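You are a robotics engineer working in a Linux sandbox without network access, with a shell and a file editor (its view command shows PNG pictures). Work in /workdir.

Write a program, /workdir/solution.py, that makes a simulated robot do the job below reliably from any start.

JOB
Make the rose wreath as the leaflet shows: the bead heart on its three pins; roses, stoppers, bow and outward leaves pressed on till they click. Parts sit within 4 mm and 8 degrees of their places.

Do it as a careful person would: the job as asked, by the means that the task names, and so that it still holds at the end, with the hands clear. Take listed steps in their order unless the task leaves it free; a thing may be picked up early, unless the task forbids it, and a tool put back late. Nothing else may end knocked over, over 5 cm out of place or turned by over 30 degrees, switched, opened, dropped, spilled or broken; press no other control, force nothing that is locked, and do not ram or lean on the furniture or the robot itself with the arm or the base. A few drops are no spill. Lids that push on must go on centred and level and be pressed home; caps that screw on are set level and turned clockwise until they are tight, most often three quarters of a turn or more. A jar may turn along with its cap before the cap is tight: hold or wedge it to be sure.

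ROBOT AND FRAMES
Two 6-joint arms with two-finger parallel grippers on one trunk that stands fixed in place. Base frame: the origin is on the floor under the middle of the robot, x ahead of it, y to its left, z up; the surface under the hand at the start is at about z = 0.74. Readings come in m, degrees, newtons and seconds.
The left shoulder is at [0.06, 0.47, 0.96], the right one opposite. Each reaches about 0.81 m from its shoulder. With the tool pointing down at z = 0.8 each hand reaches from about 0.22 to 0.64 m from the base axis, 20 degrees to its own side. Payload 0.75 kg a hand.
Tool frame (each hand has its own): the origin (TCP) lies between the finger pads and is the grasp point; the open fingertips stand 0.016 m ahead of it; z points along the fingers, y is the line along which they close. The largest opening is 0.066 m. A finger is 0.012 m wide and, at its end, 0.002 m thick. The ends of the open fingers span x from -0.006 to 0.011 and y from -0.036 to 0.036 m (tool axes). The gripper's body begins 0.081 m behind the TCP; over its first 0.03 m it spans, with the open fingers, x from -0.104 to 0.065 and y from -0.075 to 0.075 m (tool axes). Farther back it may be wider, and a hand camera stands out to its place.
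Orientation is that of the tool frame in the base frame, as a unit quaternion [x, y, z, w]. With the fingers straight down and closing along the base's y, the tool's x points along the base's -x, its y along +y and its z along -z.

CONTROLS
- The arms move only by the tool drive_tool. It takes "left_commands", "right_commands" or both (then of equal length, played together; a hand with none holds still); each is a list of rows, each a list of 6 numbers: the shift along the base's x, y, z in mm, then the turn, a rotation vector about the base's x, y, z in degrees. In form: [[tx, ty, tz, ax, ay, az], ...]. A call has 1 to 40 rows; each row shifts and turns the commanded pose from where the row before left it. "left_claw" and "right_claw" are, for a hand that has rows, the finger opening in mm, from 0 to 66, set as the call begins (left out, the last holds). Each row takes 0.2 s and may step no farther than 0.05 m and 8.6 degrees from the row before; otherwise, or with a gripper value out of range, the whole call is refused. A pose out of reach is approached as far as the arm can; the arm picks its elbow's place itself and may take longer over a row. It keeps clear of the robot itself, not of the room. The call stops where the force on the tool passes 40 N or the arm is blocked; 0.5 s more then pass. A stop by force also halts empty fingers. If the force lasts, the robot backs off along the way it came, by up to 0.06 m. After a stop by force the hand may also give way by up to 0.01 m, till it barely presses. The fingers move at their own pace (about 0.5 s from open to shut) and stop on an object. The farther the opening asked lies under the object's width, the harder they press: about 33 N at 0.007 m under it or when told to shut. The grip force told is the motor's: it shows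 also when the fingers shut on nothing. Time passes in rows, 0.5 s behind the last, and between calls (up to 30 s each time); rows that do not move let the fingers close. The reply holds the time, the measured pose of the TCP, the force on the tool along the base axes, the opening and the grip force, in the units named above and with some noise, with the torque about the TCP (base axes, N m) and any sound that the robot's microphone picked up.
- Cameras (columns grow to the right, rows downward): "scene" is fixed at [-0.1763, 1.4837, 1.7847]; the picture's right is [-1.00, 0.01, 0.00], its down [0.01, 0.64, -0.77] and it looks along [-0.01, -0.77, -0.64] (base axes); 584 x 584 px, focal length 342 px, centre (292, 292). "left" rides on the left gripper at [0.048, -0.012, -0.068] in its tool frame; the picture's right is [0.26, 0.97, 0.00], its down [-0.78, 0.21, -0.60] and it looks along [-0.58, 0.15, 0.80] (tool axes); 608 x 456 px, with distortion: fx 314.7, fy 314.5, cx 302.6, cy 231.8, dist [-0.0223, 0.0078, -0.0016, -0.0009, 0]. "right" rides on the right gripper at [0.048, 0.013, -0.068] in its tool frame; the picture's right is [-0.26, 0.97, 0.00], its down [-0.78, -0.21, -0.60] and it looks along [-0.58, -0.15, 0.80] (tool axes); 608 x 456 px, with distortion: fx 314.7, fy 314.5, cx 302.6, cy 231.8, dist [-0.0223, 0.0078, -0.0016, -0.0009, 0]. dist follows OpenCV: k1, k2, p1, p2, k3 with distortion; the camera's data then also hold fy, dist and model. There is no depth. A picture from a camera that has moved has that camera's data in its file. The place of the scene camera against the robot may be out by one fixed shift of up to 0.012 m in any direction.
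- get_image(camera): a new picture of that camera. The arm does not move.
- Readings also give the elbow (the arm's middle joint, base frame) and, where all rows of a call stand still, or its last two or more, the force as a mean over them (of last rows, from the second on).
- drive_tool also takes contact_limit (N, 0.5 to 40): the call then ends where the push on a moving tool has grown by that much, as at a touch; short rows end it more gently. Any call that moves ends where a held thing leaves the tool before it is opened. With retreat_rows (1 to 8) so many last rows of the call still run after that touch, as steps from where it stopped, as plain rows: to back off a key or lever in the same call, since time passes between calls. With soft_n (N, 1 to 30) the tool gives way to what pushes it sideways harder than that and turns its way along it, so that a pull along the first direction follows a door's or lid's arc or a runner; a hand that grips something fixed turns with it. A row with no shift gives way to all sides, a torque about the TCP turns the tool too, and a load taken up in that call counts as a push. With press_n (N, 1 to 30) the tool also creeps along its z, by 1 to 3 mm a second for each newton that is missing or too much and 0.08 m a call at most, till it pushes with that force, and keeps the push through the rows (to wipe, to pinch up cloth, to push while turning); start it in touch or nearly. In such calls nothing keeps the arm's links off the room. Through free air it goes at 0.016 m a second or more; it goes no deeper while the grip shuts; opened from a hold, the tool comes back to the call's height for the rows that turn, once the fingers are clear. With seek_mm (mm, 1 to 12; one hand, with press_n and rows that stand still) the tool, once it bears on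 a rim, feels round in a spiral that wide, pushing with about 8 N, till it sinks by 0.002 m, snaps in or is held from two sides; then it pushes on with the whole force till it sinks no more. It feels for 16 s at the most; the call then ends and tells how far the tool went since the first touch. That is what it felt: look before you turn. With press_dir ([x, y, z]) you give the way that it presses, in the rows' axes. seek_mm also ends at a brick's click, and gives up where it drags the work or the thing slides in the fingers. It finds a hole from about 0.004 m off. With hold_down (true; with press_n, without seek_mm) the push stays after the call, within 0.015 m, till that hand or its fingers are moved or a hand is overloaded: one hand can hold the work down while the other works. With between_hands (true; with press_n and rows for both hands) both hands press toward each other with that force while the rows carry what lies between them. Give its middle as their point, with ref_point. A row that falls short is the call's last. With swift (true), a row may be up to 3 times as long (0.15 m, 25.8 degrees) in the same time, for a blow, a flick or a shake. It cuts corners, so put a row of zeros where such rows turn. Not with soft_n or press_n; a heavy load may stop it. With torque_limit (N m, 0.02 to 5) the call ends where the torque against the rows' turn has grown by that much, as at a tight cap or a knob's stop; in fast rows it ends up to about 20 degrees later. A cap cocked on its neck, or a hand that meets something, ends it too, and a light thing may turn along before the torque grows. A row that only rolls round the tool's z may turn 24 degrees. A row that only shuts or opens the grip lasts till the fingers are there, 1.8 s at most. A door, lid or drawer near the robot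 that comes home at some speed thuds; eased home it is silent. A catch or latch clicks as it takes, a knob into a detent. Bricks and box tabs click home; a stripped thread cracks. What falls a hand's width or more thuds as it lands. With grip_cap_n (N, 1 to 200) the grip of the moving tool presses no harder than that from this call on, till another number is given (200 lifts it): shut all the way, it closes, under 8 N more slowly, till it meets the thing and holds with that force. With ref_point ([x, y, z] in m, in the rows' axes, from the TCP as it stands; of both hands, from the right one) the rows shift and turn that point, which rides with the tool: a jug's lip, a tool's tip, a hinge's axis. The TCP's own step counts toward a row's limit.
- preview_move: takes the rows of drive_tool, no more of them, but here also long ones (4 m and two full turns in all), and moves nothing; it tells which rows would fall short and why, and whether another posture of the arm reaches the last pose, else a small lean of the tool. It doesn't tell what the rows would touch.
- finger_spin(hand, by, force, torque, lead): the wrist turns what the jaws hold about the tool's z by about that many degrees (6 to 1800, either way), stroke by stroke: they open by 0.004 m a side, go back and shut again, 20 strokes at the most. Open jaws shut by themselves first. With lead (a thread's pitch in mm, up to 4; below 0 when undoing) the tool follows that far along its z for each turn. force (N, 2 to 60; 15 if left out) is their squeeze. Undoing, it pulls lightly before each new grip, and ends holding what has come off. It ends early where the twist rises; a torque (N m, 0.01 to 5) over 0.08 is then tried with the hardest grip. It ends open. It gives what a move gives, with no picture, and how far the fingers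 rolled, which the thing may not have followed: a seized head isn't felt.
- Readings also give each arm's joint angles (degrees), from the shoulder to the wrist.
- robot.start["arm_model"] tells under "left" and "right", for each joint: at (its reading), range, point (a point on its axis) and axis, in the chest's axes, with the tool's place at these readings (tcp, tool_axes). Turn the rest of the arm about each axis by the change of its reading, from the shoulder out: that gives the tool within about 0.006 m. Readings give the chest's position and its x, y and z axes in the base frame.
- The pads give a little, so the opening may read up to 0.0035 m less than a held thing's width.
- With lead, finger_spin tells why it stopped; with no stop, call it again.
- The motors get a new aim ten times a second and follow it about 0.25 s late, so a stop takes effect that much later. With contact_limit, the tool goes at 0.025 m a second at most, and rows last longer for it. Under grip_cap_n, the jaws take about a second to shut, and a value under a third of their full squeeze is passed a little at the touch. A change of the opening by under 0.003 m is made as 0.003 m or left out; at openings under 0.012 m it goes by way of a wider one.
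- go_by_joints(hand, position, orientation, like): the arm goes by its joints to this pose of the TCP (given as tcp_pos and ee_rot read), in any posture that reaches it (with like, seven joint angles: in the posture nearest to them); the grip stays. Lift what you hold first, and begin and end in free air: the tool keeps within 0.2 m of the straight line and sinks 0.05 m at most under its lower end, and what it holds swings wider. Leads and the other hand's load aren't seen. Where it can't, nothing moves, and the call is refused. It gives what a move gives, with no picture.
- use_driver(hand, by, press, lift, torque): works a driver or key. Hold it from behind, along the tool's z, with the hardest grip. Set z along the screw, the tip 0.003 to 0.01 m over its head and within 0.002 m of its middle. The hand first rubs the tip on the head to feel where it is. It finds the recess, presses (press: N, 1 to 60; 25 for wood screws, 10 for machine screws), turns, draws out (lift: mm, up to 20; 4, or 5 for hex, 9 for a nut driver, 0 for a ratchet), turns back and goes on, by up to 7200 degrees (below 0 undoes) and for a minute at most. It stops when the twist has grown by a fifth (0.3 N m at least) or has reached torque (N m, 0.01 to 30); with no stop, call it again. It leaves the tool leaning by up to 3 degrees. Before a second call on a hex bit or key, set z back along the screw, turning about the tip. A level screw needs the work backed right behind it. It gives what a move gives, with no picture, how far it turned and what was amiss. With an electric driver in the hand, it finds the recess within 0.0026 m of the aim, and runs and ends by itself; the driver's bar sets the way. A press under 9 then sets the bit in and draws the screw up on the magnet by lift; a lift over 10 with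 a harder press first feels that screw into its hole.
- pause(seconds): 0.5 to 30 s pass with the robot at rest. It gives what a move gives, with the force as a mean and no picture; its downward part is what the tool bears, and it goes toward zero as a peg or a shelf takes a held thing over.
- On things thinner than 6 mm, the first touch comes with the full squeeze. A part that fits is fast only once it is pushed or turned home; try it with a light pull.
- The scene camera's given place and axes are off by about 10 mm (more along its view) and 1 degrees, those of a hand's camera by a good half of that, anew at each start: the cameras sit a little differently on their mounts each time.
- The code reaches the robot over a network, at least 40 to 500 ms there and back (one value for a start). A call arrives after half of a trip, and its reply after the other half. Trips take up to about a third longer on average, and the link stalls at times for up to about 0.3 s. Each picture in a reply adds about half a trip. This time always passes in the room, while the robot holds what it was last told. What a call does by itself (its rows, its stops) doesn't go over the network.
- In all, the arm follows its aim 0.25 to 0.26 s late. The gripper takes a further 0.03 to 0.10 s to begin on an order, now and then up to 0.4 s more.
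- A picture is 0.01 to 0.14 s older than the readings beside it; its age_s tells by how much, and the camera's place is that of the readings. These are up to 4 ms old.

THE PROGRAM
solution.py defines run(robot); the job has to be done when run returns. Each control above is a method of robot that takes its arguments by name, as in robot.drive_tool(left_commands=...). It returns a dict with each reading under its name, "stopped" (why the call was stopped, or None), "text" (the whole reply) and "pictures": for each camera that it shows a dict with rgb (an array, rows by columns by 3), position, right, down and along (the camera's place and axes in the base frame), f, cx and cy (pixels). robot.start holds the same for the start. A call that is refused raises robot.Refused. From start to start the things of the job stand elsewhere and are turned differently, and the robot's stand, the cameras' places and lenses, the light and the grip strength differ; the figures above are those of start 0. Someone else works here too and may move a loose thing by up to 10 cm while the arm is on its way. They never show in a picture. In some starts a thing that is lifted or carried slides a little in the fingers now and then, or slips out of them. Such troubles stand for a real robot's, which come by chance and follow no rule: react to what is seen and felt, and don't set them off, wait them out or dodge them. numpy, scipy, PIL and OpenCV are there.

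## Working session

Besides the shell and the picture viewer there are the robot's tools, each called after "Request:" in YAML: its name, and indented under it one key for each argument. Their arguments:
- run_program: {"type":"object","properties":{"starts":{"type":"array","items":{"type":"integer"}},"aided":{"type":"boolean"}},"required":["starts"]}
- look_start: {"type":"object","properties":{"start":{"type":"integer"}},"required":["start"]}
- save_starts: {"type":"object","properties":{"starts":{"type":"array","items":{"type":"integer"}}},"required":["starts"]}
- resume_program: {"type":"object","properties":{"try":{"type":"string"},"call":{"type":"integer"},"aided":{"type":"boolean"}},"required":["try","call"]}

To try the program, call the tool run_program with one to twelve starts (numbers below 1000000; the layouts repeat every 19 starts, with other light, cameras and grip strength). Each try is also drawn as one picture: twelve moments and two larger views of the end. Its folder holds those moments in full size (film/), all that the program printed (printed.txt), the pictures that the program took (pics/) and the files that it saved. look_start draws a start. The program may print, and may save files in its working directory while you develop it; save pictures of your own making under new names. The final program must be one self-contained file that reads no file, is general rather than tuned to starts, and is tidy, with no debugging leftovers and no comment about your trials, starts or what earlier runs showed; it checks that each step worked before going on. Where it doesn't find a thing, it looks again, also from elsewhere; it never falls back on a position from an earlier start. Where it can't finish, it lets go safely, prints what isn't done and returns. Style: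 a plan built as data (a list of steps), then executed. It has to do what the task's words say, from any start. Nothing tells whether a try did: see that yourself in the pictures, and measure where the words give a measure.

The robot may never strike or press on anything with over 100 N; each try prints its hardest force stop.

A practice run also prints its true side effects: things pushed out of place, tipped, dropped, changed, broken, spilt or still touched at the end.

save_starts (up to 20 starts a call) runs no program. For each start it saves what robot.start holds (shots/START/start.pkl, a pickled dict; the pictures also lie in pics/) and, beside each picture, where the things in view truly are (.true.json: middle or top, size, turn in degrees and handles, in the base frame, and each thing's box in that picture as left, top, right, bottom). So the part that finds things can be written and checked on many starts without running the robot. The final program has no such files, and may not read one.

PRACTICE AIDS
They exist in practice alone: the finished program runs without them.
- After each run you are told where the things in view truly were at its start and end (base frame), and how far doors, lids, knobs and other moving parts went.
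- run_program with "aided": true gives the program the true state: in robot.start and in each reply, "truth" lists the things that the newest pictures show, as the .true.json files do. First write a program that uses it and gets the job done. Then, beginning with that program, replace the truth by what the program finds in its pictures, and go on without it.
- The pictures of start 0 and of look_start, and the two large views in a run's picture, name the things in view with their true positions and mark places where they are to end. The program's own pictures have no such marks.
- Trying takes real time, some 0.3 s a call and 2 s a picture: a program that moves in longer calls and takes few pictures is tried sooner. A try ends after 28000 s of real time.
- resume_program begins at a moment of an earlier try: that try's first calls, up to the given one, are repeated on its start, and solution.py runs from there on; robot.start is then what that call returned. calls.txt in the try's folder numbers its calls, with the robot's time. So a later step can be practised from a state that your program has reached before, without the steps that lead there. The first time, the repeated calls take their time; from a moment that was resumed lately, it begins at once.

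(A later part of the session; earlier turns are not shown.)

```bash
cd /workdir; sed -n 420,830p dev/final_out.py
```

```text
        own = labels[y:y + h, x:x + w] == i
        (r, g, b), (ground_r, ground_g, _) = (image[y:y + h, x:x + w][own].mean(0) for image in (smooth, ground))
        green = g * ground_r > 1.04 * r * ground_g and g > 0.76 * r and b < 0.9 * g
        if green and area > 0.8 * cv2.contourArea(hull(np.argwhere(own))):
            spots.append((*middles[i], area))
    return np.reshape(spots, (-1, 3))


def guess_form(view):
    """The form's pose by the pattern of its pegs, and how many of them agree."""
    spots = green_spots(view)
    found = view.on_plane(spots[:, :2], TABLE + PEG_MIDDLES[0, 2]) @ [1, 1j, 0] if len(spots) else []
    pegs = PEG_MIDDLES @ [1, 1j, 0]
    best, pose = 0, None
    first, second = np.array(list(itertools.permutations(range(PAD_PEGS), 2))).T
    for a, b in itertools.combinations(found, 2):
        if not 0.04 < abs(b - a) < 0.13:
            continue
        turns = (b - a) / (pegs[second] - pegs[first])
        for turn, i in zip(turns, first):
            if abs(abs(turn) - 1) < 0.12:
                placed = a + (pegs - pegs[i]) * turn
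                score = np.exp(-(abs(placed[:, None] - found).min(1) / 0.007) ** 2).sum()
                if score > best:
                    origin = a - pegs[i] * turn
                    best, pose = score, level(origin.real, origin.imag, TABLE, np.angle(turn))
    return pose, best


def match_pegs(view, form, slack):
    """Note in the view which pegs it shows and where their middles are. Slack is in pixels. Returns their number."""
    blobs = green_spots(view)
    if len(blobs) < 3:
        return 0
    points, spots = apply(form, PEG_MIDDLES), blobs[:, :2]
    pixels = view.project(points)
    shifts = (spots[:, None] - pixels).reshape(-1, 2)
    shifts = np.vstack([shifts[norm(shifts, axis=1) < slack], [0, 0]])
    gaps = norm(pixels[None, :, None] + shifts[:, None, None] - spots, axis=3).min(2)
    pixels = pixels + shifts[np.exp(-(gaps / min(9, slack)) ** 2).sum(1).argmax()]
    camera = view.camera
    for limit in (12, 7, 3):
        gaps = norm(pixels[:, None] - spots, axis=2)
        seen = np.flatnonzero(gaps.min(1) < min(limit, slack))
        own = gaps.argmin(1)[seen]
        if len(seen) < 3:
            return 0
        fit = least_squares(lambda v: np.r_[(view.project(points[seen], view.camera @ twist(v)) - spots[own]).ravel(),
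                                            v / np.repeat([0.01, 0.05], 3)], np.zeros(6), loss="soft_l1")
        camera = view.camera @ twist(fit.x)
        pixels = view.project(points, camera)
    whole, middles = [], []
    for peg, spot in zip(seen, blobs[own]):
        m = cv2.moments(hull(view.project(apply(form, PEG_SHAPES[peg]), camera)))
        if 0.7 < spot[2] / m["m00"] < 1.45:
            whole.append(peg)
            middles.append(spot[:2] + pixels[peg] - np.array([m["m10"], m["m01"]]) / m["m00"])
    view.pegs, view.peg_pixels = np.array(whole, int), np.reshape(middles, (-1, 2))
    return len(whole)


def peg_gaps(view, form):
    """How far the pegs of a view are, in pixels, from where this pose of the form puts them."""
    return view.project(apply(form, PEG_MIDDLES[view.pegs])) - view.peg_pixels


def adjust(arms, views, form):
    """Fit both arms' errors and the form's pose to the pegs seen in the views. Returns that pose."""
    def unpack(x):
        for i, arm in enumerate(arms):
            arm.set_errors(x[3 + 18 * i:21 + 18 * i] * ERROR_SPREAD)
        for view in views:
            view.refresh()
        return form @ level(x[0] * 0.02, x[1] * 0.02, 0, x[2] * 0.1)

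    def misfit(x):
        pose = unpack(x)
        gaps = [peg_gaps(view, pose) / np.where(view.pegs < PAD_PEGS, 0.7, 1.5)[:, None] for view in views]
        return np.r_[np.concatenate(gaps).ravel(), x[:3] * 0.1, x[3:]]

    start = np.concatenate([np.zeros(3)] + [arm.errors / ERROR_SPREAD for arm in arms])
    return unpack(least_squares(misfit, start, loss="soft_l1", f_scale=1.5, ftol=1e-4).x)


# ---------------------------------------------------------------- shapes
# A shape is a list of convex pieces, each given by its corners. A part's frame lies at the mouth of its socket.

def corners(text):
    """Lists of points from millimetres: points are parted by commas, lists by semicolons."""
    return [np.array([point.split() for point in piece.split(",")], float) / 1000 for piece in text.split(";")]


def lathe(*rings):
    return np.vstack([circle(radius / 1000, z / 1000, 16) for radius, z in rings])


def both_sides(*pieces):
    return [piece * (1, side, 1) for piece in pieces for side in (1, -1)]


def squashed(pieces, across, ratio):
    """The shape as the fingers flatten it along a direction."""
    return [piece + np.outer(piece @ across, across) * (ratio - 1) for piece in pieces]


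PETALS = corners("""
    18.8 19.1 21.8, 11.8 23.9 22.4, 6.7 28.7 21.6, 2.9 29.7 22.7, -1.4 28 25, -6.1 22.8 25.5;
    17 -20.1 26.2, 23 -16.2 23.1, 25.8 -14 24, 27.7 -11 25.7, 27.8 -7.1 26.8, 24.8 -1.3 25.9;
    -2.9 -20.7 29.3, 5.7 -20.2 35.6, 10.2 -23.6 27.3, 13.9 -23 27.6, 19.2 -18.7 25.6, 19 -14 27.8;
    -23 -1.1 27.1, -21 -7.3 29.1, -18.5 -12.3 28.9, -21.3 -15.2 20.2, -18.6 -18.4 21.7, -11 -19.7 21.1;
    -5.5 24.8 30.1, -12.4 25.5 25.6, -16.4 23.7 24.5, -16.3 15.7 33.4, -20.9 13.5 26.9, -23.9 6.9 28.5;
    -20 14.8 26, -23 9.9 27.7, -24.1 5 30.7, -24.5 0.4 22.5, -22.1 -5.5 27.1, -20.5 -11.9 26.8;
    20.4 -9.4 33.6, 21.3 -8.3 33.6, 26.9 -1.1 29.7, 27.1 2.1 28.4, 25.6 5 29.4, 21.8 10.6 27.2;
    20.2 6 29.6, 22.2 9.6 27.9, 18.2 20.2 21.6, 17.1 17.5 27.3, 9 19.5 34.8, 6.5 21.5 30.6;
    -18.6 -14.7 27.4, -14.7 -21.4 29.5, -12.2 -23.4 30.9, -8.6 -23.9 31.8, -3.4 -22.7 32.4, 2 -20.3 32.3;
    -11.3 16.7 36.2, -17 18.8 29.1, -23 10.3 26.7, -24.7 3.6 30.4, -18.8 -1 33.2, -17.7 -7.4 31.9;
    -1.4 -17.8 36.4, 4.3 -22 31.4, 10.2 -22.4 31.5, 14.7 -16.4 36.8, 17.3 -12.1 36.2, 17.6 -5.9 36.6;
    11.9 17.5 36.8, 6.6 20.4 32.5, -0.6 21.4 32.5, -9.5 25.5 28.1, -12.1 19.7 32.2, -12.4 13.1 34.8""")
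BLOOM = [lathe((15.2, 13.1), (19.9, 22)), lathe((10, 30), (15.4, 38.5), (8.5, 42))]
ROSE = [np.vstack([petal, petal.mean(0) * (0.2, 0.2, 0) + (0, 0, 0.0142)]) for petal in PETALS] + BLOOM
CALYX, CALYX_TINTS = [lathe((10.5, 0), (14.5, 9))], ((0.1, 9), (0.19, 9))
STOPPER = [lathe((7, 0), (8.7, 2.9), (8.7, 14.5), (6.6, 18.7))]
SPRIG = [lathe((8, 0), (8, 16.4), (5.1, 19))] + corners("""
    4.8 2.6 4.5, 8.3 13.6 6.4, 13.7 20.8 9.5, 22.1 25 8, 31 25.3 6, 41.6 22.8 5.6, 47.6 19.2 3, 45.1 13.6 5.6,
    37.9 6.2 8.9, 29.6 1.1 11.5, 21.5 -2.5 6.3, 13.3 -2.8 6;
    4.4 -2.8 4.4, 13.4 3.1 5.9, 21.7 3.9 6, 32.4 3.9 9, 40.2 -3.1 5.8, 45.8 -12.1 5.3, 47.6 -19.3 2.9, 41.3 -21.7 5.8,
    29.3 -21.4 9.5, 21.2 -19.4 8.1, 14.5 -16.1 6.6, 9 -11.1 4.2""")
BOW = [lathe((8.8, 0), (8.8, 17.9), (5.9, 20.7))] + both_sides(*corners("""
    3 6.5 9.9, -2 5 8.5, 3 7 7, -2 7 7, 11 42 9, -15 42 10, 10.9 39 15.5, -15 40 15, 11.5 38 4, -15 38 6, 7.2 25 14,
    -9.5 24 15, 7 26 3.5, -7 27 3.5;
    -5 1 4, -3.1 5.7 3.7, -39.9 30.2 3.5, -35.3 18.8 5.8;
    -5.1 -1.4 5.3, -3 4 4, -36.8 19.4 4.7, -46.3 11.1 2.5"""))
BEAD_LINE, = corners("""
    -103.6 0, -94.9 11.7, -84 22.2, -73.2 32.6, -62.4 42.9, -51.5 53.4, -40.6 63.8, -29.7 74.2, -18.8 84.7, -8 95,
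    2.9 105.5, 14.2 115.5, 26.8 123.5, 40.9 128.5, 55.6 130.7, 70.6 129.6, 84.9 125.2, 98.1 118.1, 109.4 108.1,
    118.4 96.2, 124.8 82.7, 127.9 68, 127.9 53.1, 125 38.2, 118.7 24.5, 109.8 12.5, 102.4 0""")
BEAD_MIDDLES = np.array([(x, y, 0.009) for x, y in np.vstack([BEAD_LINE, BEAD_LINE[-2:0:-1] * (1, -1)])])
BEAD = lathe(*[(7.2 * np.cos(a), 7.2 * np.sin(a)) for a in rad([-72, -36, 0, 36, 72])])
BEADS = [BEAD + middle for middle in BEAD_MIDDLES]
FORM_LINE, = corners("""
    -141 0, -136.1 7.2, -88.9 51.9, -43.5 96, 5.5 142.9, 15 151.4, 34.1 162.2, 59.8 168.4, 89.7 166.1, 117.9 154,
    138.9 134.8, 152.1 112.9, 159.1 85.8, 157.3 56.8, 150.4 40.1, 138.3 11, 133.7 0""")
FORM = both_sides(np.array([(x, y, z) for z in (0.0062, 0.0206) for x, y in FORM_LINE]))

# How a thing looks: its shape, the ranges of its tints, the mix of red, green and blue in which it stands out,
# the height of its widest level, in how many turns it is looked for, and the tilts at which it can come to rest.
Look = namedtuple("Look", "pieces warm green mix plane turns tilts", defaults=[(0,)])
ROSE_TILTS = (0, 62, 98, 136, 180)
LOOKS = {
    "red rose": Look(ROSE, (1.0, 9), (-9, -0.55), (1, -1, 0), 0.028, 1, ROSE_TILTS),
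    "cream rose": Look(ROSE, (0.3, 0.95), (-0.03, 0.19), (1, 0, -1), 0.028, 1, ROSE_TILTS),
    "pink rose": Look(ROSE, (0.26, 1.05), (-0.3, -0.035), (1, -0.3, -0.7), 0.028, 1, ROSE_TILTS),
    "stopper": Look(STOPPER, (0.9, 9), (-9, -0.5), (1, -1, 0), 0.011, 1, (0, 90, 180)),
    "leaf sprig": Look(SPRIG, (0.38, 9), (0.2, 9), (-0.4, 1, -0.6), 0.008, 24),
    "bow": Look(BOW, (0.45, 0.9), (-0.52, -0.27), (1, -1, 0), 0.007, 36),
    "bead heart": Look(BEADS, (0.2, 0.6), (-0.06, 0.09), (1, 0, -0.6), 0.009, 120),
    "form": Look(FORM, (0.28, 9), (-9, 9), (1, 0, -1), 0.018, 72),
}


# ---------------------------------------------------------------- finding things

CELL = 0.002
Fit = namedtuple("Fit", "pose quality seen")
ON_BENCH = np.array([0.01, 0.01, 1e-5, 1e-4, 1e-4, 0.3])
ANY_WAY = np.array([0.01, 0.01, 0.003, 0.2, 0.2, 0.3])


class Area:
    """A rectangle of the bench, as a grid of cells: rows along x, columns along y."""

    def __init__(self, low, high):
        self.low = np.array(low[:2], float)
        self.points = np.stack(np.meshgrid(*[np.arange(a, b, CELL) for a, b in zip(self.low, high)], indexing="ij"), -1)

    @classmethod
    def around(cls, pos, reach):
        return cls(pos[:2] - reach, pos[:2] + reach)

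    def plan(self, views, images, height):
        """The images of the views laid on a level plane: their sum, and how many show each cell."""
        total, count = np.zeros((2, *self.points.shape[:2]), np.float32)
        for view, image in zip(views, images):
            eye = view.camera[:3, 3]
            reach = 1.6 * (eye[2] - TABLE - height)
            (i, k), (j, m) = self.cells([eye - reach, eye + reach])
            if i < k and j < m:
                points = self.points[i:k + 1, j:m + 1]
                pixels = view.project(np.dstack([points, np.full(points.shape[:2], TABLE + height)]))
                near = norm(points - eye[:2], axis=2) < reach
                seen = near & view.inside(pixels) & (sample(view.hidden, pixels) == 0)
                total[i:k + 1, j:m + 1] += sample(image, pixels) * seen
                count[i:k + 1, j:m + 1] += seen
        return total, count

    def cells(self, points):
        index = np.round((np.asarray(points)[..., :2] - self.low) / CELL).astype(int)
        return tuple(np.moveaxis(np.clip(index, 0, np.array(self.points.shape[:2]) - 1), -1, 0))


def footprint(pieces, yaw):
    half = int(max(norm(piece[:, :2], axis=1).max() for piece in pieces) / CELL) + 8
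    mask = np.zeros((2 * half + 1,) * 2, np.uint8)
    for piece in pieces:
        cells = hull((piece @ rot_z(yaw).T)[:, 1::-1] / CELL + half)
        cv2.fillConvexPoly(mask, np.round(cells * 16).astype(np.int32), 1, shift=4)
    return mask


@functools.cache
def stencils(kind):
    """For each turn of a thing, weights that add up its footprint and take off a band around it."""
    look, result = LOOKS[kind], []
    for yaw in np.arange(look.turns) * 2 * np.pi / look.turns:
        inner = footprint(look.pieces, yaw)
        band = cv2.dilate(inner, disc(13)) - cv2.dilate(inner, disc(3))
        result.append((yaw, (inner / inner.sum() - band / band.sum()).astype(np.float32)))
    return result


def best_matches(area, evidence, patterns, least):
    """Poses at which one of the patterns matches the evidence best, with their scores, the best first."""
    if evidence.max() <= 0:
        return []
    score, yaws = np.full(evidence.shape, -1.0, np.float32), np.zeros(evidence.shape)
    for yaw, pattern in patterns:
        match = cv2.filter2D(evidence.astype(np.float32), -1, pattern, borderType=cv2.BORDER_CONSTANT)
        yaws[match > score] = yaw
        score = np.maximum(score, match)
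    peaks = np.argwhere((score > least) & (score == cv2.dilate(score, disc(15))))
    found = [(score[i, j], level(*area.points[i, j], TABLE, yaws[i, j])) for i, j in peaks]
    return sorted(found, key=lambda match: -match[0])


def spot(views, kind, area, least):
    """Rough poses of upright things of this kind, by colour and footprint."""
    look = LOOKS[kind]
    total, count = area.plan(views, [view.coloured(look) - 0.5 for view in views], look.plane)
    return best_matches(area, total / np.maximum(count, 1), stencils(kind), least)


def resting(kind, rot):
    """The pose in which a part with this turn touches the plane z = 0, with its middle over the origin."""
    pieces = LOOKS[kind].pieces
    points = np.vstack(CALYX + BLOOM if pieces is ROSE else pieces) @ rot.T
    return frame(rot, -np.r_[points.mean(0)[:2], points[:, 2].min()])


def lying(views, kind, point):
    """How a round part rests near a point of the bench, upright or not, and how well its colours bear that out."""
    look, results = LOOKS[kind], []
    middle, shifts = point + (0, 0, look.plane), Area.around(np.zeros(2), 0.044).points @ np.eye(2, 3)
    layers = [(view, view.project(middle + shifts) - view.project(middle), 2 * view.coloured(look) - 1,
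               4 * view.tinted(*CALYX_TINTS) - 2) for view in views]
    for tilt in look.tilts:
        for yaw in rad(np.arange(0, 360, 8 if tilt % 180 else 360)):
            pose = level(*point, yaw) @ resting(kind, rot_x(rad(tilt)))
            score, area = np.zeros(shifts.shape[:2]), 1e-9
            for view, moves, coloured, green in layers:
                body, calyx = view.cover(look.pieces, pose), view.cover(CALYX if look.pieces is ROSE else [], pose)
                if apply(inv(pose), view.camera[:3, 3])[2] > 0:
                    calyx &= 1 - body
                scale = norm(view.camera[:3, 3] - middle) ** 2
                area += (body & (1 - view.hidden)).sum() * scale
                for mask, evidence in ((body & (1 - calyx), coloured), (calyx, green)):
                    x, y, w, h = cv2.boundingRect(mask)
                    if w:
                        stamp = np.float32(mask[y:y + h, x:x + w])
                        sums = cv2.filter2D(evidence * (1 - view.hidden), -1, stamp, anchor=(0, 0))
                        score += sample(sums, moves + (x, y)) * scale
            results.append((score.max(), area, shifted(pose, shifts.reshape(-1, 3)[score.argmax()])))
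    score, area, pose = max(results, key=lambda result: result[0])
    return pose, score / area


def lying_stopper(views, point):
    """How a stopper rests at a point: its outline tells the axis, and the dark mouth which end is which."""
    sights, results = [Sight(view, STOPPER, LOOKS["stopper"].mix) for view in views], []
    for tilt, yaw in [(0, 0), (180, 0)] + [(90, yaw) for yaw in range(0, 360, 30)]:
        pivot = level(*point[:2], TABLE, rad(yaw))
        pose, score, _ = fit(sights, pivot @ resting("stopper", rot_x(rad(tilt))), ON_BENCH, (8, 5, 3, 3), pivot)
        for view in views:
            eye, red = apply(inv(pose), view.camera[:3, 3]), blur(view.rgb[..., 0], 0.5) + 1
            mouth, rim = (sample(red, view.project(apply(pose, circle(radius, n=12)))) for radius in (0.001, 0.0055))
            score += 0.3 * max(-eye[2] / norm(eye) - 0.25, 0) * (0.8 - mouth.min() / np.median(rim))
        results.append((score, pose))
    return max(results, key=lambda result: result[0])[1]


def lying_flat(views, kind, point):
    """How a sprig or the bow rests near a point, face up or face down, and how well its outline bears that out."""
    look, results = LOOKS[kind], [Fit(None, 0, 0)]
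    sights, reaches = [Sight(view, look.pieces, look.mix) for view in views], (16, 12, 8, 5, 3, 3)
    for _, rough in spot(views, kind, Area.around(point, 0.09), 0.3)[:1]:
        results.append(fit(sights, rough, ON_BENCH, reaches))
        for yaw, pitch in itertools.product(rad([0, -12, 12]), rad([-18, 0, 18])):
            rot = rot_z(yaw) @ rot_y(pitch) @ rot_x(np.pi)
            results.append(fit(sights, raised(rough @ frame(rot), resting(kind, rot)[2, 3]), ANY_WAY, reaches))
    return best_fit(results)[:2]


class Sight:
    """A shape as one view shows it. It finds the edges of the picture next to the shape's outline."""

    def __init__(self, view, pieces, mix, hidden=0, weight=1.0):
        self.view, self.pieces, self.weight = view, pieces, weight
        self.image = blur(view.rgb @ np.float32(mix), 0.7)
        self.hidden = view.hidden | hidden

    def outline(self, pose):
        """Points of the outline that are in sight, with their pixels and normals."""
        view, points, normals = self.view, [], []
        mask = np.zeros(self.image.shape, np.uint8)
        for piece in self.pieces:
            pixels = view.project(apply(pose, piece))
            a = cv2.convexHull(pixels.astype(np.float32), returnPoints=False)[:, 0]
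            b = np.roll(a, -1)
            cv2.fillConvexPoly(mask, np.round(pixels[a] * 16).astype(np.int32), 1, shift=4)
            edges = pixels[b] - pixels[a]
            lengths = norm(edges, axis=1)
            ends = np.cumsum(lengths)
            along = np.arange(1.5, ends[-1], max(3, ends[-1] / 400))
            i = np.searchsorted(ends, along)
            share = ((ends[i] - along) / lengths[i])[:, None]
            points.append(piece[a[i]] * share + piece[b[i]] * (1 - share))
            normals.append(edges[i, ::-1] * (1, -1) / lengths[i, None])
        points, normals = apply(pose, np.vstack(points)), np.vstack(normals)
        pixels = view.project(points)
        seen = view.inside(pixels, 6) & (sample(mask, pixels + 2.2 * normals) == 0)
        seen &= sample(self.hidden, pixels + 3 * normals) + sample(self.hidden, pixels - 3 * normals) == 0
        return points[seen], pixels[seen], normals[seen]

    def gaps(self, pixels, normals, reach):
        """How far outward the picture's edge lies from each pixel, and whether there is one within reach."""
        steps = np.arange(-reach - 2, reach + 2.1, 0.5)
        profile = sample(self.image, pixels[:, None] + steps[:, None] * normals[:, None])
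        fall, steps = profile[:, :-4] - profile[:, 4:], steps[2:-2]
        best = (fall * np.exp(-0.5 * (steps / reach) ** 2)).argmax(1)
        top = fall[np.arange(len(fall)), best]
        weights = np.clip(fall - 0.5 * top[:, None], 0, None) * (abs(steps - steps[best, None]) <= 2.5)
        return weights @ steps / (weights.sum(1) + 1e-9), (top > 3.5) & (abs(steps[best]) < reach)


def fit(sights, pose, spread=ON_BENCH, reaches=(12, 8, 5, 3, 3), pivot=None):
    """Move a pose till the outlines lie on the pictures' edges.

    Spread tells how far it is likely to be off along and about the axes of the pivot (its own frame if none)."""
    pivot = pose if pivot is None else pivot
    rest, x = inv(pivot) @ pose, np.zeros(6)
    for reach in reaches:
        rows, misses, hits = [np.eye(6)], [-x], []
        for sight in sights:
            points, pixels, normals = sight.outline(pose)
            gaps, found = sight.gaps(pixels, normals, reach)
            slopes = np.stack([((sight.view.project(points + d * 1e-5) - pixels) * normals).sum(1) * 1e5
                               for d in pivot[:3, :3].T], 1)
            levers = (points - pivot[:3, 3]) @ pivot[:3, :3] - x[:3] * spread[:3]
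            weights = found * sight.weight / 2 / np.hypot(1, gaps / (0.25 * reach + 0.3))
            rows.append(np.c_[slopes, np.cross(levers, slopes)] * spread * weights[:, None])
            misses.append(gaps * weights)
            hits.append(found * np.exp(-0.5 * (gaps / 1.6) ** 2))
        x = x + np.linalg.lstsq(np.vstack(rows), np.concatenate(misses), rcond=None)[0]
        pose = pivot @ twist(x * spread) @ rest
    hits = np.concatenate(hits)
    return Fit(pose, hits.sum() / (len(hits) + 2), len(hits))


def best_fit(results):
    return max(results, key=lambda result: result.quality)


def fit_turned(sights, pose, spread=ON_BENCH):
    """Like fit, for a shape whose turn about its axis is unknown."""
    pose = fit(sights, pose, spread * (1, 1, 1, 1, 1, 1e-3), (16, 12, 12)).pose
    tries = [fit(sights, pose @ level(0, 0, 0, yaw), spread, (8, 4)) for yaw in rad(np.arange(0, 360, 10))]
    tries.sort(key=lambda result: -result.quality)
    return best_fit(fit(sights, result.pose, spread, (6, 4, 3)) for result in tries[:4])


def texture(view):
    grey = np.log(blur(view.rgb.sum(2), 1.0) + 20)
    detail = grey - blur(grey, 5)
    return np.clip(128 + 50 * detail / np.sqrt(blur(detail ** 2, 7) + 0.02 ** 2), 0, 255).astype(np.uint8)


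def follow_texture(before, pieces, grip, now, spread, pivot):
    """Where a held part is in the tool's frame now, by how its markings have moved since the view before."""
    mask = cv2.erode(before.cover(pieces, before.tool @ grip) & (1 - before.fingers), disc(15))
    images = texture(before), texture(now)
    old = cv2.goodFeaturesToTrack(images[0], 90, 0.02, 7, mask=mask, blockSize=7)
    if old is None or len(old) < 12:
        return Fit(grip, 0.0, 0)
    new, found, _ = cv2.calcOpticalFlowPyrLK(*images, old, None, winSize=(19, 19), maxLevel=2)
    to_part = inv(before.tool @ grip)
    eye, rays = apply(to_part, before.camera[:3, 3]), before.rays(old[:, 0]) @ to_part[:3, :3].T
    faces = ConvexHull(np.vstack(pieces)).equations
    slopes = rays @ faces[:, :3].T
    depths = np.where(slopes < 0, -(faces[:, :3] @ eye + faces[:, 3]) / np.minimum(slopes, -1e-9), 0).max(1) + 0.002
    points = apply(inv(pivot) @ grip, eye + rays * depths[:, None])

    def misses(x):
        return (now.project(apply(now.tool @ pivot @ twist(x * spread), points)) - new[:, 0]) * found

    x = np.zeros(6)
    for scale in (6.0, 1.0):
        x = least_squares(lambda x: np.r_[misses(x).ravel() / 1.5, x], x, loss="cauchy", f_scale=scale).x
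    agreeing = (norm(misses(x), axis=1) < 1.5) & (found[:, 0] > 0)
    return Fit(pivot @ twist(x * spread) @ inv(pivot) @ grip, agreeing.mean(), len(old))


# ---------------------------------------------------------------- room for the hand, and ways to hold a part
```

```bash
cd /workdir; sed -n 830,1270p dev/final_out.py
```

```text
# ---------------------------------------------------------------- room for the hand, and ways to hold a part

BENCH = Area((0.1, -0.62), (0.86, 0.8))
PINCH = np.array([0.0025, 0, 0.010])
HOVER = 0.055
LEANS = (-25, -10, 0, 8, 16, 22, 27, 32, 37, 42, 48)
DECK_EDGE, DECK_TOP = 0.18, 0.84
LEAFLET_WIDTH, LEAFLET_HEIGHT, LEAFLET_LEAN = 0.42, 0.27, rad(30)
FORM_POSTS = [(x, y, radius, 0.018) for radius, places in [
    (0.091, mirrored((70, 77))), (0.075, mirrored((15, 45))), (0.07, mirrored((-40, 0))), (0.039, mirrored((-88, 0))),
    (0.017, mirrored((-122, 0)))] for x, y in places]

# How a part is handled: its bulk as upright posts (x, y, radius, top), the width and height of the place where it
# is pinched, the opening to come down with, and the hand's best heading against the part (none if it is round).
Grasp = namedtuple("Grasp", "posts width height opening heading")
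ROSE_GRASP = Grasp([(0, 0, 0.0225, 0.04)], 0.045, 0.026, 0.06, None)
GRASPS = {
    "red rose": ROSE_GRASP, "cream rose": ROSE_GRASP, "pink rose": ROSE_GRASP,
    "stopper": Grasp([(0, 0, 0.009, 0.02)], 0.018, 0.014, 0.033, None),
    "leaf sprig": Grasp([(0, 0, 0.008, 0.019)] + [(x, y, 0.013, 0.011) for x, y in mirrored((20, 10), (35, 12))],
                        0.016, 0.012, 0.034, 0),
    "bow": Grasp([(0, 0, 0.009, 0.02)] + [(x, y, 0.013, 0.012) for x, y in mirrored((0, 18), (0, 32), (-28, 13))],
                 0.018, 0.013, 0.034, 90),
    "bead heart": Grasp([(x, y, *size) for x, y, _ in BEAD_MIDDLES for size in ((0.0072, 0.011), (0.005, 0.015))]
                        + [(x, y, 0.0077, 0.003) for x, y in PINS], 0.015, 0.0098, 0.03, None),
}


@functools.cache
def hand_points(side, opening):
    """Points on the outside of a hand, in the tool's frame."""
    tip, root = FINGER[:4], FINGER[4:8]
    levels = [tip + (root - tip) * share for share in (0, 0.08, 0.18, 0.27, 0.36, 0.46, 0.58, 0.75, 1)]
    finger = np.vstack(levels + [(level[1] + level[3]) / 2 for level in levels]) + (0, opening / 2, 0)
    lens = 13 if side == "right" else -13
    body = [box((-28, 0, 28), range(-75, 76, 25), (-81,)), box((-30, 30), (-75, 0, 75), (-125,))]
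    camera = box((35, 65), (lens - 18, lens, lens + 18), (-68, -82, -100))
    back = [box((-104, -80, -55), (-30, 0, 30), (-92,)), box((-104,), (-30, 0, 30), (-100, -110, -122, -135, -150))]
    return np.vstack([finger, finger * (1, -1, 1), *body, camera, *back])


def hand_shape(side, opening):
    """A hand as convex pieces: its two fingers, and all that lies behind them."""
    points = hand_points(side, opening)
    fingers = [(FINGER + (0, opening / 2, 0)) * (1, way, 1) for way in (1, -1)]
    return fingers + [np.vstack([points[points[:, 2] < -0.06], box((-30, 30), (-45, 45), (-55, -230))])]


def posts_at(posts, pose):
    return [(*apply(pose, (x, y, 0))[:2], radius, pose[2, 3] - TABLE + top) for x, y, radius, top in posts]


class Obstacles:
    """Upright posts and the leaning leaflet. For each level it holds the distance to the nearest post."""

    STEP, LEVELS, FAR = 0.002, 36, 0.03

    def __init__(self, posts, leaflet):
        self.leaflet = leaflet
        self.field = np.full((self.LEVELS, *BENCH.points.shape[:2]), self.FAR, np.float32)
        for x, y, radius, top in posts:
            (i, k), (j, m) = BENCH.cells(np.array([x, y]) + np.array([[-1], [1]]) * (radius + self.FAR))
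            gap = norm(BENCH.points[i:k, j:m] - (x, y), axis=2) - radius
            own = self.field[:min(int(top / self.STEP) + 1, self.LEVELS - 1), i:k, j:m]
            np.minimum(own, gap, out=own)

    def clearance(self, poses, points):
        """For each pose, the least distance of these points of it from any obstacle."""
        x, y, z = np.moveaxis(poses[..., :3, :3] @ points.T + poses[..., :3, 3:], -2, 0)
        levels = np.clip(np.floor((z - TABLE) / self.STEP), 0, self.LEVELS - 1)
        cells = [levels, (x - BENCH.low[0]) / CELL, (y - BENCH.low[1]) / CELL]
        gaps = np.minimum(map_coordinates(self.field, cells, order=1, mode="nearest"), 3 * (z - TABLE))
        if self.leaflet is not None:
            x, y, z = np.moveaxis(apply(inv(self.leaflet), np.stack([x, y, z], -1)), -1, 0)
            ahead = z * np.sin(LEAFLET_LEAN) - x * np.cos(LEAFLET_LEAN)
            gaps = np.minimum(gaps, np.max([ahead, abs(y) - LEAFLET_WIDTH / 2, z - LEAFLET_HEIGHT], 0) - 0.006)
        return gaps.min(-1)


def deck_clearance(told_poses, points):
    """The room to the front of the robot's own deck, from which the arms keep off."""
    x, _, z = np.moveaxis(told_poses[..., :3, :3] @ points.T + told_poses[..., :3, 3:], -2, 0)
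    return np.maximum(x - DECK_EDGE, z - DECK_TOP).min(-1)


def hover(tools):
    """The poses above these and back along the fingers, from which their grasp points are in good view."""
    return frame(tools[..., :3, :3], tools[..., :3, 3] + HOVER * ((0, 0, 1) - tools[..., :3, 2] * (1, 1, 0)))


def pinching(point, heading, lean, roll=0.0):
    return tool_pose(point, heading, lean, roll) @ frame(pos=-PINCH)


@functools.cache
def holds(kind):
    """The tool's poses in the part's frame by which it may be held, and what speaks against each.

    The bead heart is pinched between two beads that lie abreast of its centre of mass, so that it hangs level."""
    grasp, ways = GRASPS[kind], []
    if kind == "bead heart":
        for one, other in zip(BEAD_MIDDLES, np.roll(BEAD_MIDDLES, 1, 0)):
            (x, y, _), along = (one + other) / 2, (other - one) / norm(other - one)
            lever = abs((BEAD_MIDDLES.mean(0) - (x, y, 0)) @ along)
            for way, lean, roll in itertools.product((1, -1), (-10, 0, 10, 20), (-14, -7, 0, 7, 14)):
                if lever < 0.025:
                    point, heading = (x, y, grasp.height + abs(roll) / 7000), np.arctan2(*way * along[1::-1])
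                    ways.append((pinching(point, heading, rad(lean), rad(roll)),
                                 (lever / 0.015) ** 2 + (lean / 15) ** 2 + (roll / 10) ** 2))
    else:
        for heading in [0] if is_round(kind) else range(0, 360, 15):
            askew = 0 if is_round(kind) else abs((heading - grasp.heading + 90) % 180 - 90)
            ways += [(pinching((0, 0, grasp.height + 0.0025 * (askew > 20)), rad(heading), rad(lean)),
                      ((lean - 4) / 18) ** 2 + min(askew / 15, 2.5) ** 2) for lean in LEANS]
    return np.array([pose for pose, _ in ways]), np.array([cost for _, cost in ways])


def is_round(kind):
    return GRASPS[kind].heading is None and kind != "bead heart"


def turns(count):
    return np.array([level(0, 0, 0, yaw) for yaw in np.arange(count) * 2 * np.pi / count])


def effort(arm, tools, opening, obstacles):
    """What speaks against each of these tool poses: joints near their ends, a twisted forearm, little room."""
    margin = np.minimum(arm.margin(tools), arm.margin(hover(tools)))
    joints, points = arm.joints_for(tools), hand_points(arm.side, opening)
    cost = (joints[..., 3] / rad(22)) ** 2 + 3 * np.clip(1 - margin / rad(18), 0, 1) ** 2
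    cost += 10 * np.clip(1 - margin / rad(4), 0, 1) ** 2
    cost[(margin < 0) | (cost > 16)] = np.inf
    able = np.isfinite(cost)
    for some in np.array_split(np.argwhere(able), able.sum() // 2000 + 1):
        some = tuple(some.T)
        for gaps, least in ((obstacles.clearance(tools[some], points), -0.007),
                            (deck_clearance(arm.forward(joints[some]), points), 0.0)):
            cost[some] += np.where(gaps > least, (np.clip(0.008 - gaps, 0, 1) / 0.0033) ** 2, np.inf)
    return cost


# ---------------------------------------------------------------- what stands on the bench

STOCK = {"red rose": 2, "cream rose": 3, "pink rose": 6, "bead heart": 1, "leaf sprig": 4, "bow": 1, "stopper": 3}
CALIBRATION_VIEWS = [  # turn, lean, range and sideways offset
    (0, 0, 0.26, 0), (50, -5, 0.24, 0), (90, 0, 0.28, 0), (25, 22, 0.2, 0.05), (0, 35, 0.2, 0),
    (-25, 22, 0.2, -0.05), (-90, 0, 0.28, 0), (-50, -5, 0.24, 0), (0, -20, 0.22, 0), (20, 5, 0.18, -0.05)]
SURVEY_VIEWS = {"right": [(0.45, -0.13, 5), (0.45, -0.36, 5), (0.23, -0.36, 0), (0.23, -0.12, 0)],
                "left": [(0.46, 0.2, 5), (0.48, 0.5, 5), (0.23, 0.5, 0), (0.23, 0.22, 0)]}
SAFE_HEIGHT = TABLE + 0.105
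MAT_TINTS = (-9, 0.14), (-0.08, 0.3)


def home_for(form):
    """Where the form is to be kept: where it stands, but in easy reach and with room for the bow before the deck."""
    x = apply(form, (*BOW_PEG, 0))[0] - DECK_EDGE
    return shifted(form, (np.clip(x, 0.055, 0.085) - x, 0, 0))


class Part:
    """A part of the wreath. Slot is its pose on the form once it is there. If not sure, it may have tipped over."""

    def __init__(self, kind, pose, sure=True):
        self.kind, self.pose, self.sure, self.slot = kind, pose, sure, None
        self.look, self.grasp = LOOKS[kind], GRASPS[kind]

    @property
    def middle(self):
        return apply(self.pose, np.mean(self.grasp.posts, 0)[:3] * (1, 1, 0))

    def lie_about(self, pose):
        """Take the upright pose that covers much the same part of the bench as this one."""
        self.pose = level(*apply(pose, (0, 0, 0.8 * self.grasp.height))[:2], TABLE, np.arctan2(*pose[1::-1, 0]))


class Bench:
    """The two arms and what their cameras have found."""

    def __init__(self, robot):
        self.robot = robot
        self.arms = [Arm(robot, side) for side in HANDS]
        self.form = self.form_home = self.leaflet = self.bare = None
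        self.parts, self.clutter = [], []
        self.busy, self.doubts, self.surveys = set(self.arms), [], 0

    @property
    def placed(self):
        return [part for part in self.parts if part.slot is not None]

    # -- moving about

    def obstacles(self, without=None):
        posts = list(self.clutter)
        if self.form is not None:
            posts += posts_at(FORM_POSTS + [(x, y, 0.0025, top) for x, y, _, top in GREEN_PEGS]
                              + [(x, y, 0.002, PIN_TOP) for x, y in PINS], self.form)
        for part in self.others(without):
            posts += posts_at(part.grasp.posts, self.place_of(part))
        return Obstacles(posts, self.leaflet)

    def travel(self, arm, pose, hang=0.02, **options):
        """Take the tool up, across and down to a pose. Hang is how far a load reaches below the tool."""
        for other in self.busy - {arm}:
            self.park(other)
        self.busy.add(arm)
        here, lowest = arm.pose, SAFE_HEIGHT + hang - 0.02
        first, last = (arm.eased(raised(m, max(lowest - m[2, 3], 0))) for m in (here, pose))
        if norm(pose[:2, 3] - here[:2, 3]) < 0.012 and norm(turn_between(here, pose)) < rad(12):
            stopped = arm.glide(pose, **options)
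        else:
            path = arm.line(here, first, 0.03) + self.crossing(arm, first, last)
            if norm(arm.eased(pose) - pose) > 0.001:  # a long swing may overshoot: near full reach, aim the rest anew
                stopped = arm.follow(path) or arm.glide(pose, 0.025, **options)
            else:
                stopped = arm.follow(path + arm.line(last, pose, 0.025), **options)
        if stopped:
            raise Trouble(f"the {arm.side} arm was stopped on its way")

    def crossing(self, arm, first, last):
        """A swing from one pose to another, drawn in toward the shoulder where the leaflet is in the way."""
        q0, q1 = arm.joints_for(first), arm.joints_for(last)
        n = int(max(distance(first, last) / 0.035, abs(q1 - q0).max() / rad(8))) + 1
        obstacles, shares = Obstacles([], self.leaflet), np.arange(1, n + 1) / n
        for inward in (0, 0.04, 0.08, 0.12):
            poses = np.array([arm.pose_at(q0 + (q1 - q0) * t) for t in shares])
            poses[:, 2, 3] = first[2, 3] + (last[2, 3] - first[2, 3]) * shares
            outward = poses[:, :2, 3] - arm.shoulder[:2]
            poses[:, :2, 3] -= outward / norm(outward, axis=1)[:, None] * (inward * np.sin(np.pi * shares))[:, None]
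            if n < 3 or obstacles.clearance(poses[:-1], hand_points(arm.side, 0.066)).min() > 0.008:
                break
        return [*arm.joints_for(arm.eased(poses[:-1])), q1]

    def park(self, arm):
        side = np.sign(arm.shoulder[1])
        self.busy = {arm}
        self.travel(arm, tool_pose((0.3, 0.42 * side, 0.98), rad(-12) * side, 0))
        self.busy = set()

    def view_from(self, arm, point, turn=0, lean=0, far=0.24, aside=0, shoot=True):
        """Take a picture of a point from about this far; turn and lean are in degrees. None if out of reach."""
        pose = tool_pose((0, 0, 0), arm.bearing(point) + rad(turn), rad(lean))
        camera = pose @ arm.mount
        pose[:3, 3] = point + pose[:3, 1] * aside - camera[:3, :3] @ (0, -0.22, 0.975) * far - camera[:3, 3]
        pose[2, 3] = max(pose[2, 3], SAFE_HEIGHT)
        obstacles = Obstacles([], self.leaflet)
        for back in np.arange(0, 0.25, 0.01):
            there = shifted(pose, rot_z(arm.bearing(point)) @ (-back, 0, 0))
            if arm.margin(there) > 0.2 and obstacles.clearance(there, hand_points(arm.side, 0.066)) > 0.01:
                self.travel(arm, there, rest=3, claw=0.066)
                return arm.look() if shoot else None
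        return None

    # -- the form

    def calibrate(self):
        """Learn how each arm and its camera truly stand. It begins anew if the form is moved meanwhile."""
        guesses = [guess_form(View(arm, self.robot.start["pictures"][arm.side])) for arm in self.arms]
        for least in (6, 6, 4):
            form = self.study_form(self.seek_form(guesses), least)
            if form is not None:
                self.form, self.form_home = form, home_for(form)
                return
            guesses = []
            for arm in self.arms:
                arm.set_errors(np.zeros(18))
        raise Trouble("the cameras could not be calibrated on the form")

    def seek_form(self, guesses):
        """The form's rough pose: the best of these guesses, or of further ones from above the bench."""
        for arm, (x, y, lean) in [(arm, place) for arm in self.arms for place in SURVEY_VIEWS[arm.side][::-1]]:
            if any(score >= 6 for _, score in guesses):
                break
            self.travel(arm, tool_pose((x, y / 2, 1.03), 0, rad(lean)), rest=3)
            guesses = guesses + [guess_form(arm.look())]
        form, score = max(guesses, key=lambda guess: guess[1])
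        if score < 4:
            raise Trouble("the heart form was not found")
        return form

    def study_form(self, form, least):
        """Fit both arms to the form's pegs from many sides. Returns the form's pose if enough views agree on it."""
        views = []
        for arm in self.arms:
            for number, way in enumerate(CALIBRATION_VIEWS):
                view = self.view_from(arm, apply(form, (0.02, 0, 0.03)), *way)
                if view is not None and match_pegs(view, form, 70) >= 6:
                    views.append(view)
                if views and number in (0, 2, len(CALIBRATION_VIEWS) - 1):
                    form = adjust(self.arms, views, form)
            misfits = np.array([np.median(norm(peg_gaps(view, form), axis=1)) for view in views])
            if sum(view.arm is arm for view in views) < least or (misfits > 1.2).sum() > 6 - least:
                return None
        return form if max(abs(arm.errors / ERROR_SPREAD).max() for arm in self.arms) < 27 / least else None

    def place_of(self, part):
        return part.pose if part.slot is None else self.form @ part.slot

    def others(self, part):
        return [other for other in self.parts if other is not part]

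    def cover(self, view, parts):
        """Mask of what these parts cover in a view."""
        mask = np.zeros_like(view.fingers)
        for part in parts:
            mask |= view.cover(part.look.pieces, self.place_of(part))
        return cv2.dilate(mask, disc(5))

    def locate_form(self, views, slot, without=None):
        """Take up the form's place anew, from its outline and its free pegs, above all the one at this slot."""
        def stands_at(peg, pose):
            return norm(peg.mean(0)[:2] - pose[:2, 3]) < 0.005

        free = [peg for peg in PEG_SHAPES if not any(stands_at(peg, part.slot) for part in self.placed)]
        own = [peg for peg in free if stands_at(peg, slot)]
        outlines, pegs = [], []
        for view in views:
            hidden = self.cover(view, self.others(without))
            outlines.append(Sight(view, FORM, LOOKS["form"].mix, hidden, 0.3))
            pegs += [Sight(view, some, (-1, 0, 0), hidden, weight) for some, weight in ((free, 1), (own, 2)) if some]
        spread = np.array([0.003, 0.003, 1e-5, 1e-4, 1e-4, 0.01])
        for shift in [(0, 0, 0), *circle(0.011, n=6)]:
            rough = fit(outlines, shifted(self.form, shift), spread, (20, 12), self.form @ slot)
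            result = fit(outlines + pegs, rough.pose, spread, (8, 5, 3, 3), rough.pose @ slot)
            if result.quality > 0.6:
                self.form = result.pose
                return True
        return False

    def find_form(self, views):
        """Find the form again, even if it has been moved far."""
        if not self.locate_form(views, np.eye(4)):
            for _, pose in spot(views, "form", Area.around(self.form[:3, 3], 0.35), 0.3)[:1]:
                outlines = [Sight(view, FORM, LOOKS["form"].mix) for view in views]
                self.form = fit(outlines, pose, reaches=(16, 12, 8)).pose
                self.locate_form(views, np.eye(4))
        if distance(self.form, self.form_home) > 0.045:
            self.form_home = home_for(self.form)

    # -- the loose parts

    def survey(self):
        """Look over the whole bench, and list the loose parts and whatever else is in the way."""
        views, aside = [], (0, 0.04, -0.04)[self.surveys % 3]
        self.surveys += 1
        for arm in self.arms[::-1]:
            for x, y, lean in SURVEY_VIEWS[arm.side]:
                pose = tool_pose((x, y + aside * np.sign(y), 1.03), rad(-12) * np.sign(y), rad(lean))
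                self.travel(arm, pose, rest=3, claw=0.066)
                views.append(arm.look())
        self.find_form(views)
        self.parts = self.placed
        for view in views:
            view.hide(self.cover(view, self.placed))
        self.take_stock(views)
        self.map_clutter(views)

    def take_stock(self, views):
        """Add the likeliest candidates till each kind is complete.

        Last come mere strays, and those that lie far off or off the work mat or have given trouble there before."""
        mat = BENCH.plan(views, [view.tinted((-0.2, 0.14), (-0.08, 0.08)) - 0.5 for view in views], 0)[0] > 0
        mat = cv2.morphologyEx(mat.astype(np.uint8), cv2.MORPH_OPEN, disc(15))
        away = cv2.distanceTransform(1 - mat, cv2.DIST_L2, 5) * CELL

        def off_mat(part):
            return away[BENCH.cells(part.middle)] > 0.07

        def doubt(part):
            failures = sum(other.kind == part.kind and norm(other.middle - part.middle) < 0.02 for other in self.doubts)
            far = min(norm((part.middle - arm.shoulder)[:2]) for arm in self.arms) > 0.7
            return failures + (not part.sure) + 2 * far + 4 * off_mat(part)

        found = {kind: self.candidates(views, kind, BENCH, 0.6) for kind in STOCK}
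        for doubtful, (kind, count) in itertools.product((False, True), STOCK.items()):
            if doubtful and self.count(kind) < count and kind != "bead heart":
                found[kind] += [part for part in self.strays(views, kind) if not off_mat(part)]
            for part in sorted(found[kind], key=doubt):
                if self.count(kind) < count and (doubtful or not doubt(part)) and self.is_new(part):
                    part.sure = not doubtful or kind == "bead heart" or (is_round(kind) and off_mat(part))
                    self.parts.append(part)

    def count(self, kind):
        return sum(part.kind == kind for part in self.parts)

    def unknown(self, view):
        """Mask of the pixels that show neither the mat, nor the form, nor a listed part."""
        known = cv2.dilate(self.cover(view, self.parts) | view.cover(FORM, self.form), disc(13))
        return (1 - view.tinted(*MAT_TINTS)) * (1 - known)

    def strays(self, views, kind):
        """Unlisted things with a kind's size and some of its colour: they may be parts that have tipped over."""
        look, masks = LOOKS[kind], [self.unknown(view) for view in views]
        total, count = BENCH.plan(views, [mask - 0.5 for mask in masks], look.plane / 1.4)
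        masks = [mask * view.tinted(look.warm, look.green) for mask, view in zip(masks, views)]
        coloured = BENCH.plan(views, masks, look.plane / 1.4)[0]
        share = blur(coloured / np.maximum(count, 1), 0.3 * GRASPS[kind].width / CELL)
        matches = [(score * min(share[BENCH.cells(pose[:3, 3])], 0.3), pose)
                   for score, pose in best_matches(BENCH, total / np.maximum(count, 1), stencils(kind), 0.5)]
        return [Part(kind, pose, False) for score, pose in sorted(matches, key=lambda match: -match[0]) if score > 0.03]

    def is_new(self, part, without=None):
        """Whether no listed loose part is at this place already. Others may lie inside the bead heart."""
        rivals = [other for other in self.others(without)
                  if other.slot is None and (other.kind == "bead heart") == (part.kind == "bead heart")]
        return all(norm(part.middle - other.middle) > (0.034 if "rose" in other.kind else 0.022) for other in rivals)

    def candidates(self, views, kind, area, least):
        """Upright parts of a kind that stand free of the form, the likeliest first."""
        look, found = LOOKS[kind], []
        form = hull(apply(self.form, np.vstack(FORM) * 0.93)[:, :2])
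        for group in [views] if kind == "bead heart" else [[view] for view in views]:
            matches = spot(group, kind, area, least * (0.7 if kind == "bead heart" else 1))
            sights = [Sight(view, look.pieces, look.mix) for view in group] if matches else []
            for score, pose in matches:
                if look.turns > 1:
                    pose, quality, _ = fit(sights, pose, reaches=(12, 6, 4))
                    score *= quality
                if score > 0.6 * least and cv2.pointPolygonTest(form, pose[:2, 3].tolist(), False) < 0:
                    found.append((score, Part(kind, pose)))
        return [part for _, part in sorted(found, key=lambda match: -match[0])]

    def map_clutter(self, views):
        """Map the bare mat. The leaflet is told by its long front edge; other unknown things count as obstacles."""
        total, count = BENCH.plan(views, [view.tinted(*MAT_TINTS) for view in views], 0)
        self.bare = cv2.morphologyEx((total > 0.5).astype(np.uint8), cv2.MORPH_OPEN, disc(3))
        strip, patterns = box((0, 24), (-500 * LEAFLET_WIDTH, 500 * LEAFLET_WIDTH), (0,)), []
        for yaw in rad(np.arange(-24, 25, 2)):
            inner = footprint([strip], yaw)
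            band = cv2.dilate(inner | footprint([strip - (0.024, 0, 0)], yaw), np.ones((1, 17))) - inner
            patterns.append((yaw, (inner / inner.sum() - band / band.sum()).astype(np.float32)))
        matches = best_matches(BENCH, (0.5 - self.bare) * (count > 0), patterns, 0.5)
        farthest = BENCH.points[-1, 0, 0] - 0.1
        self.leaflet = next((pose for _, pose in matches if self.form[0, 3] < pose[0, 3] < farthest), None)
        strange = BENCH.plan(views, [self.unknown(view) for view in views], 0)[0]
        ground = cv2.morphologyEx(1 - self.bare, cv2.MORPH_OPEN, np.ones((65, 65)))
        clutter = cv2.erode(((strange > count - 0.5) & (count > 0) & (ground == 0)).astype(np.uint8), disc(5))
        self.clutter = [(x, y, 0.007, 0.05) for x, y in BENCH.points[::4, ::4][clutter[::4, ::4] > 0]]


# ---------------------------------------------------------------- handling the parts
```

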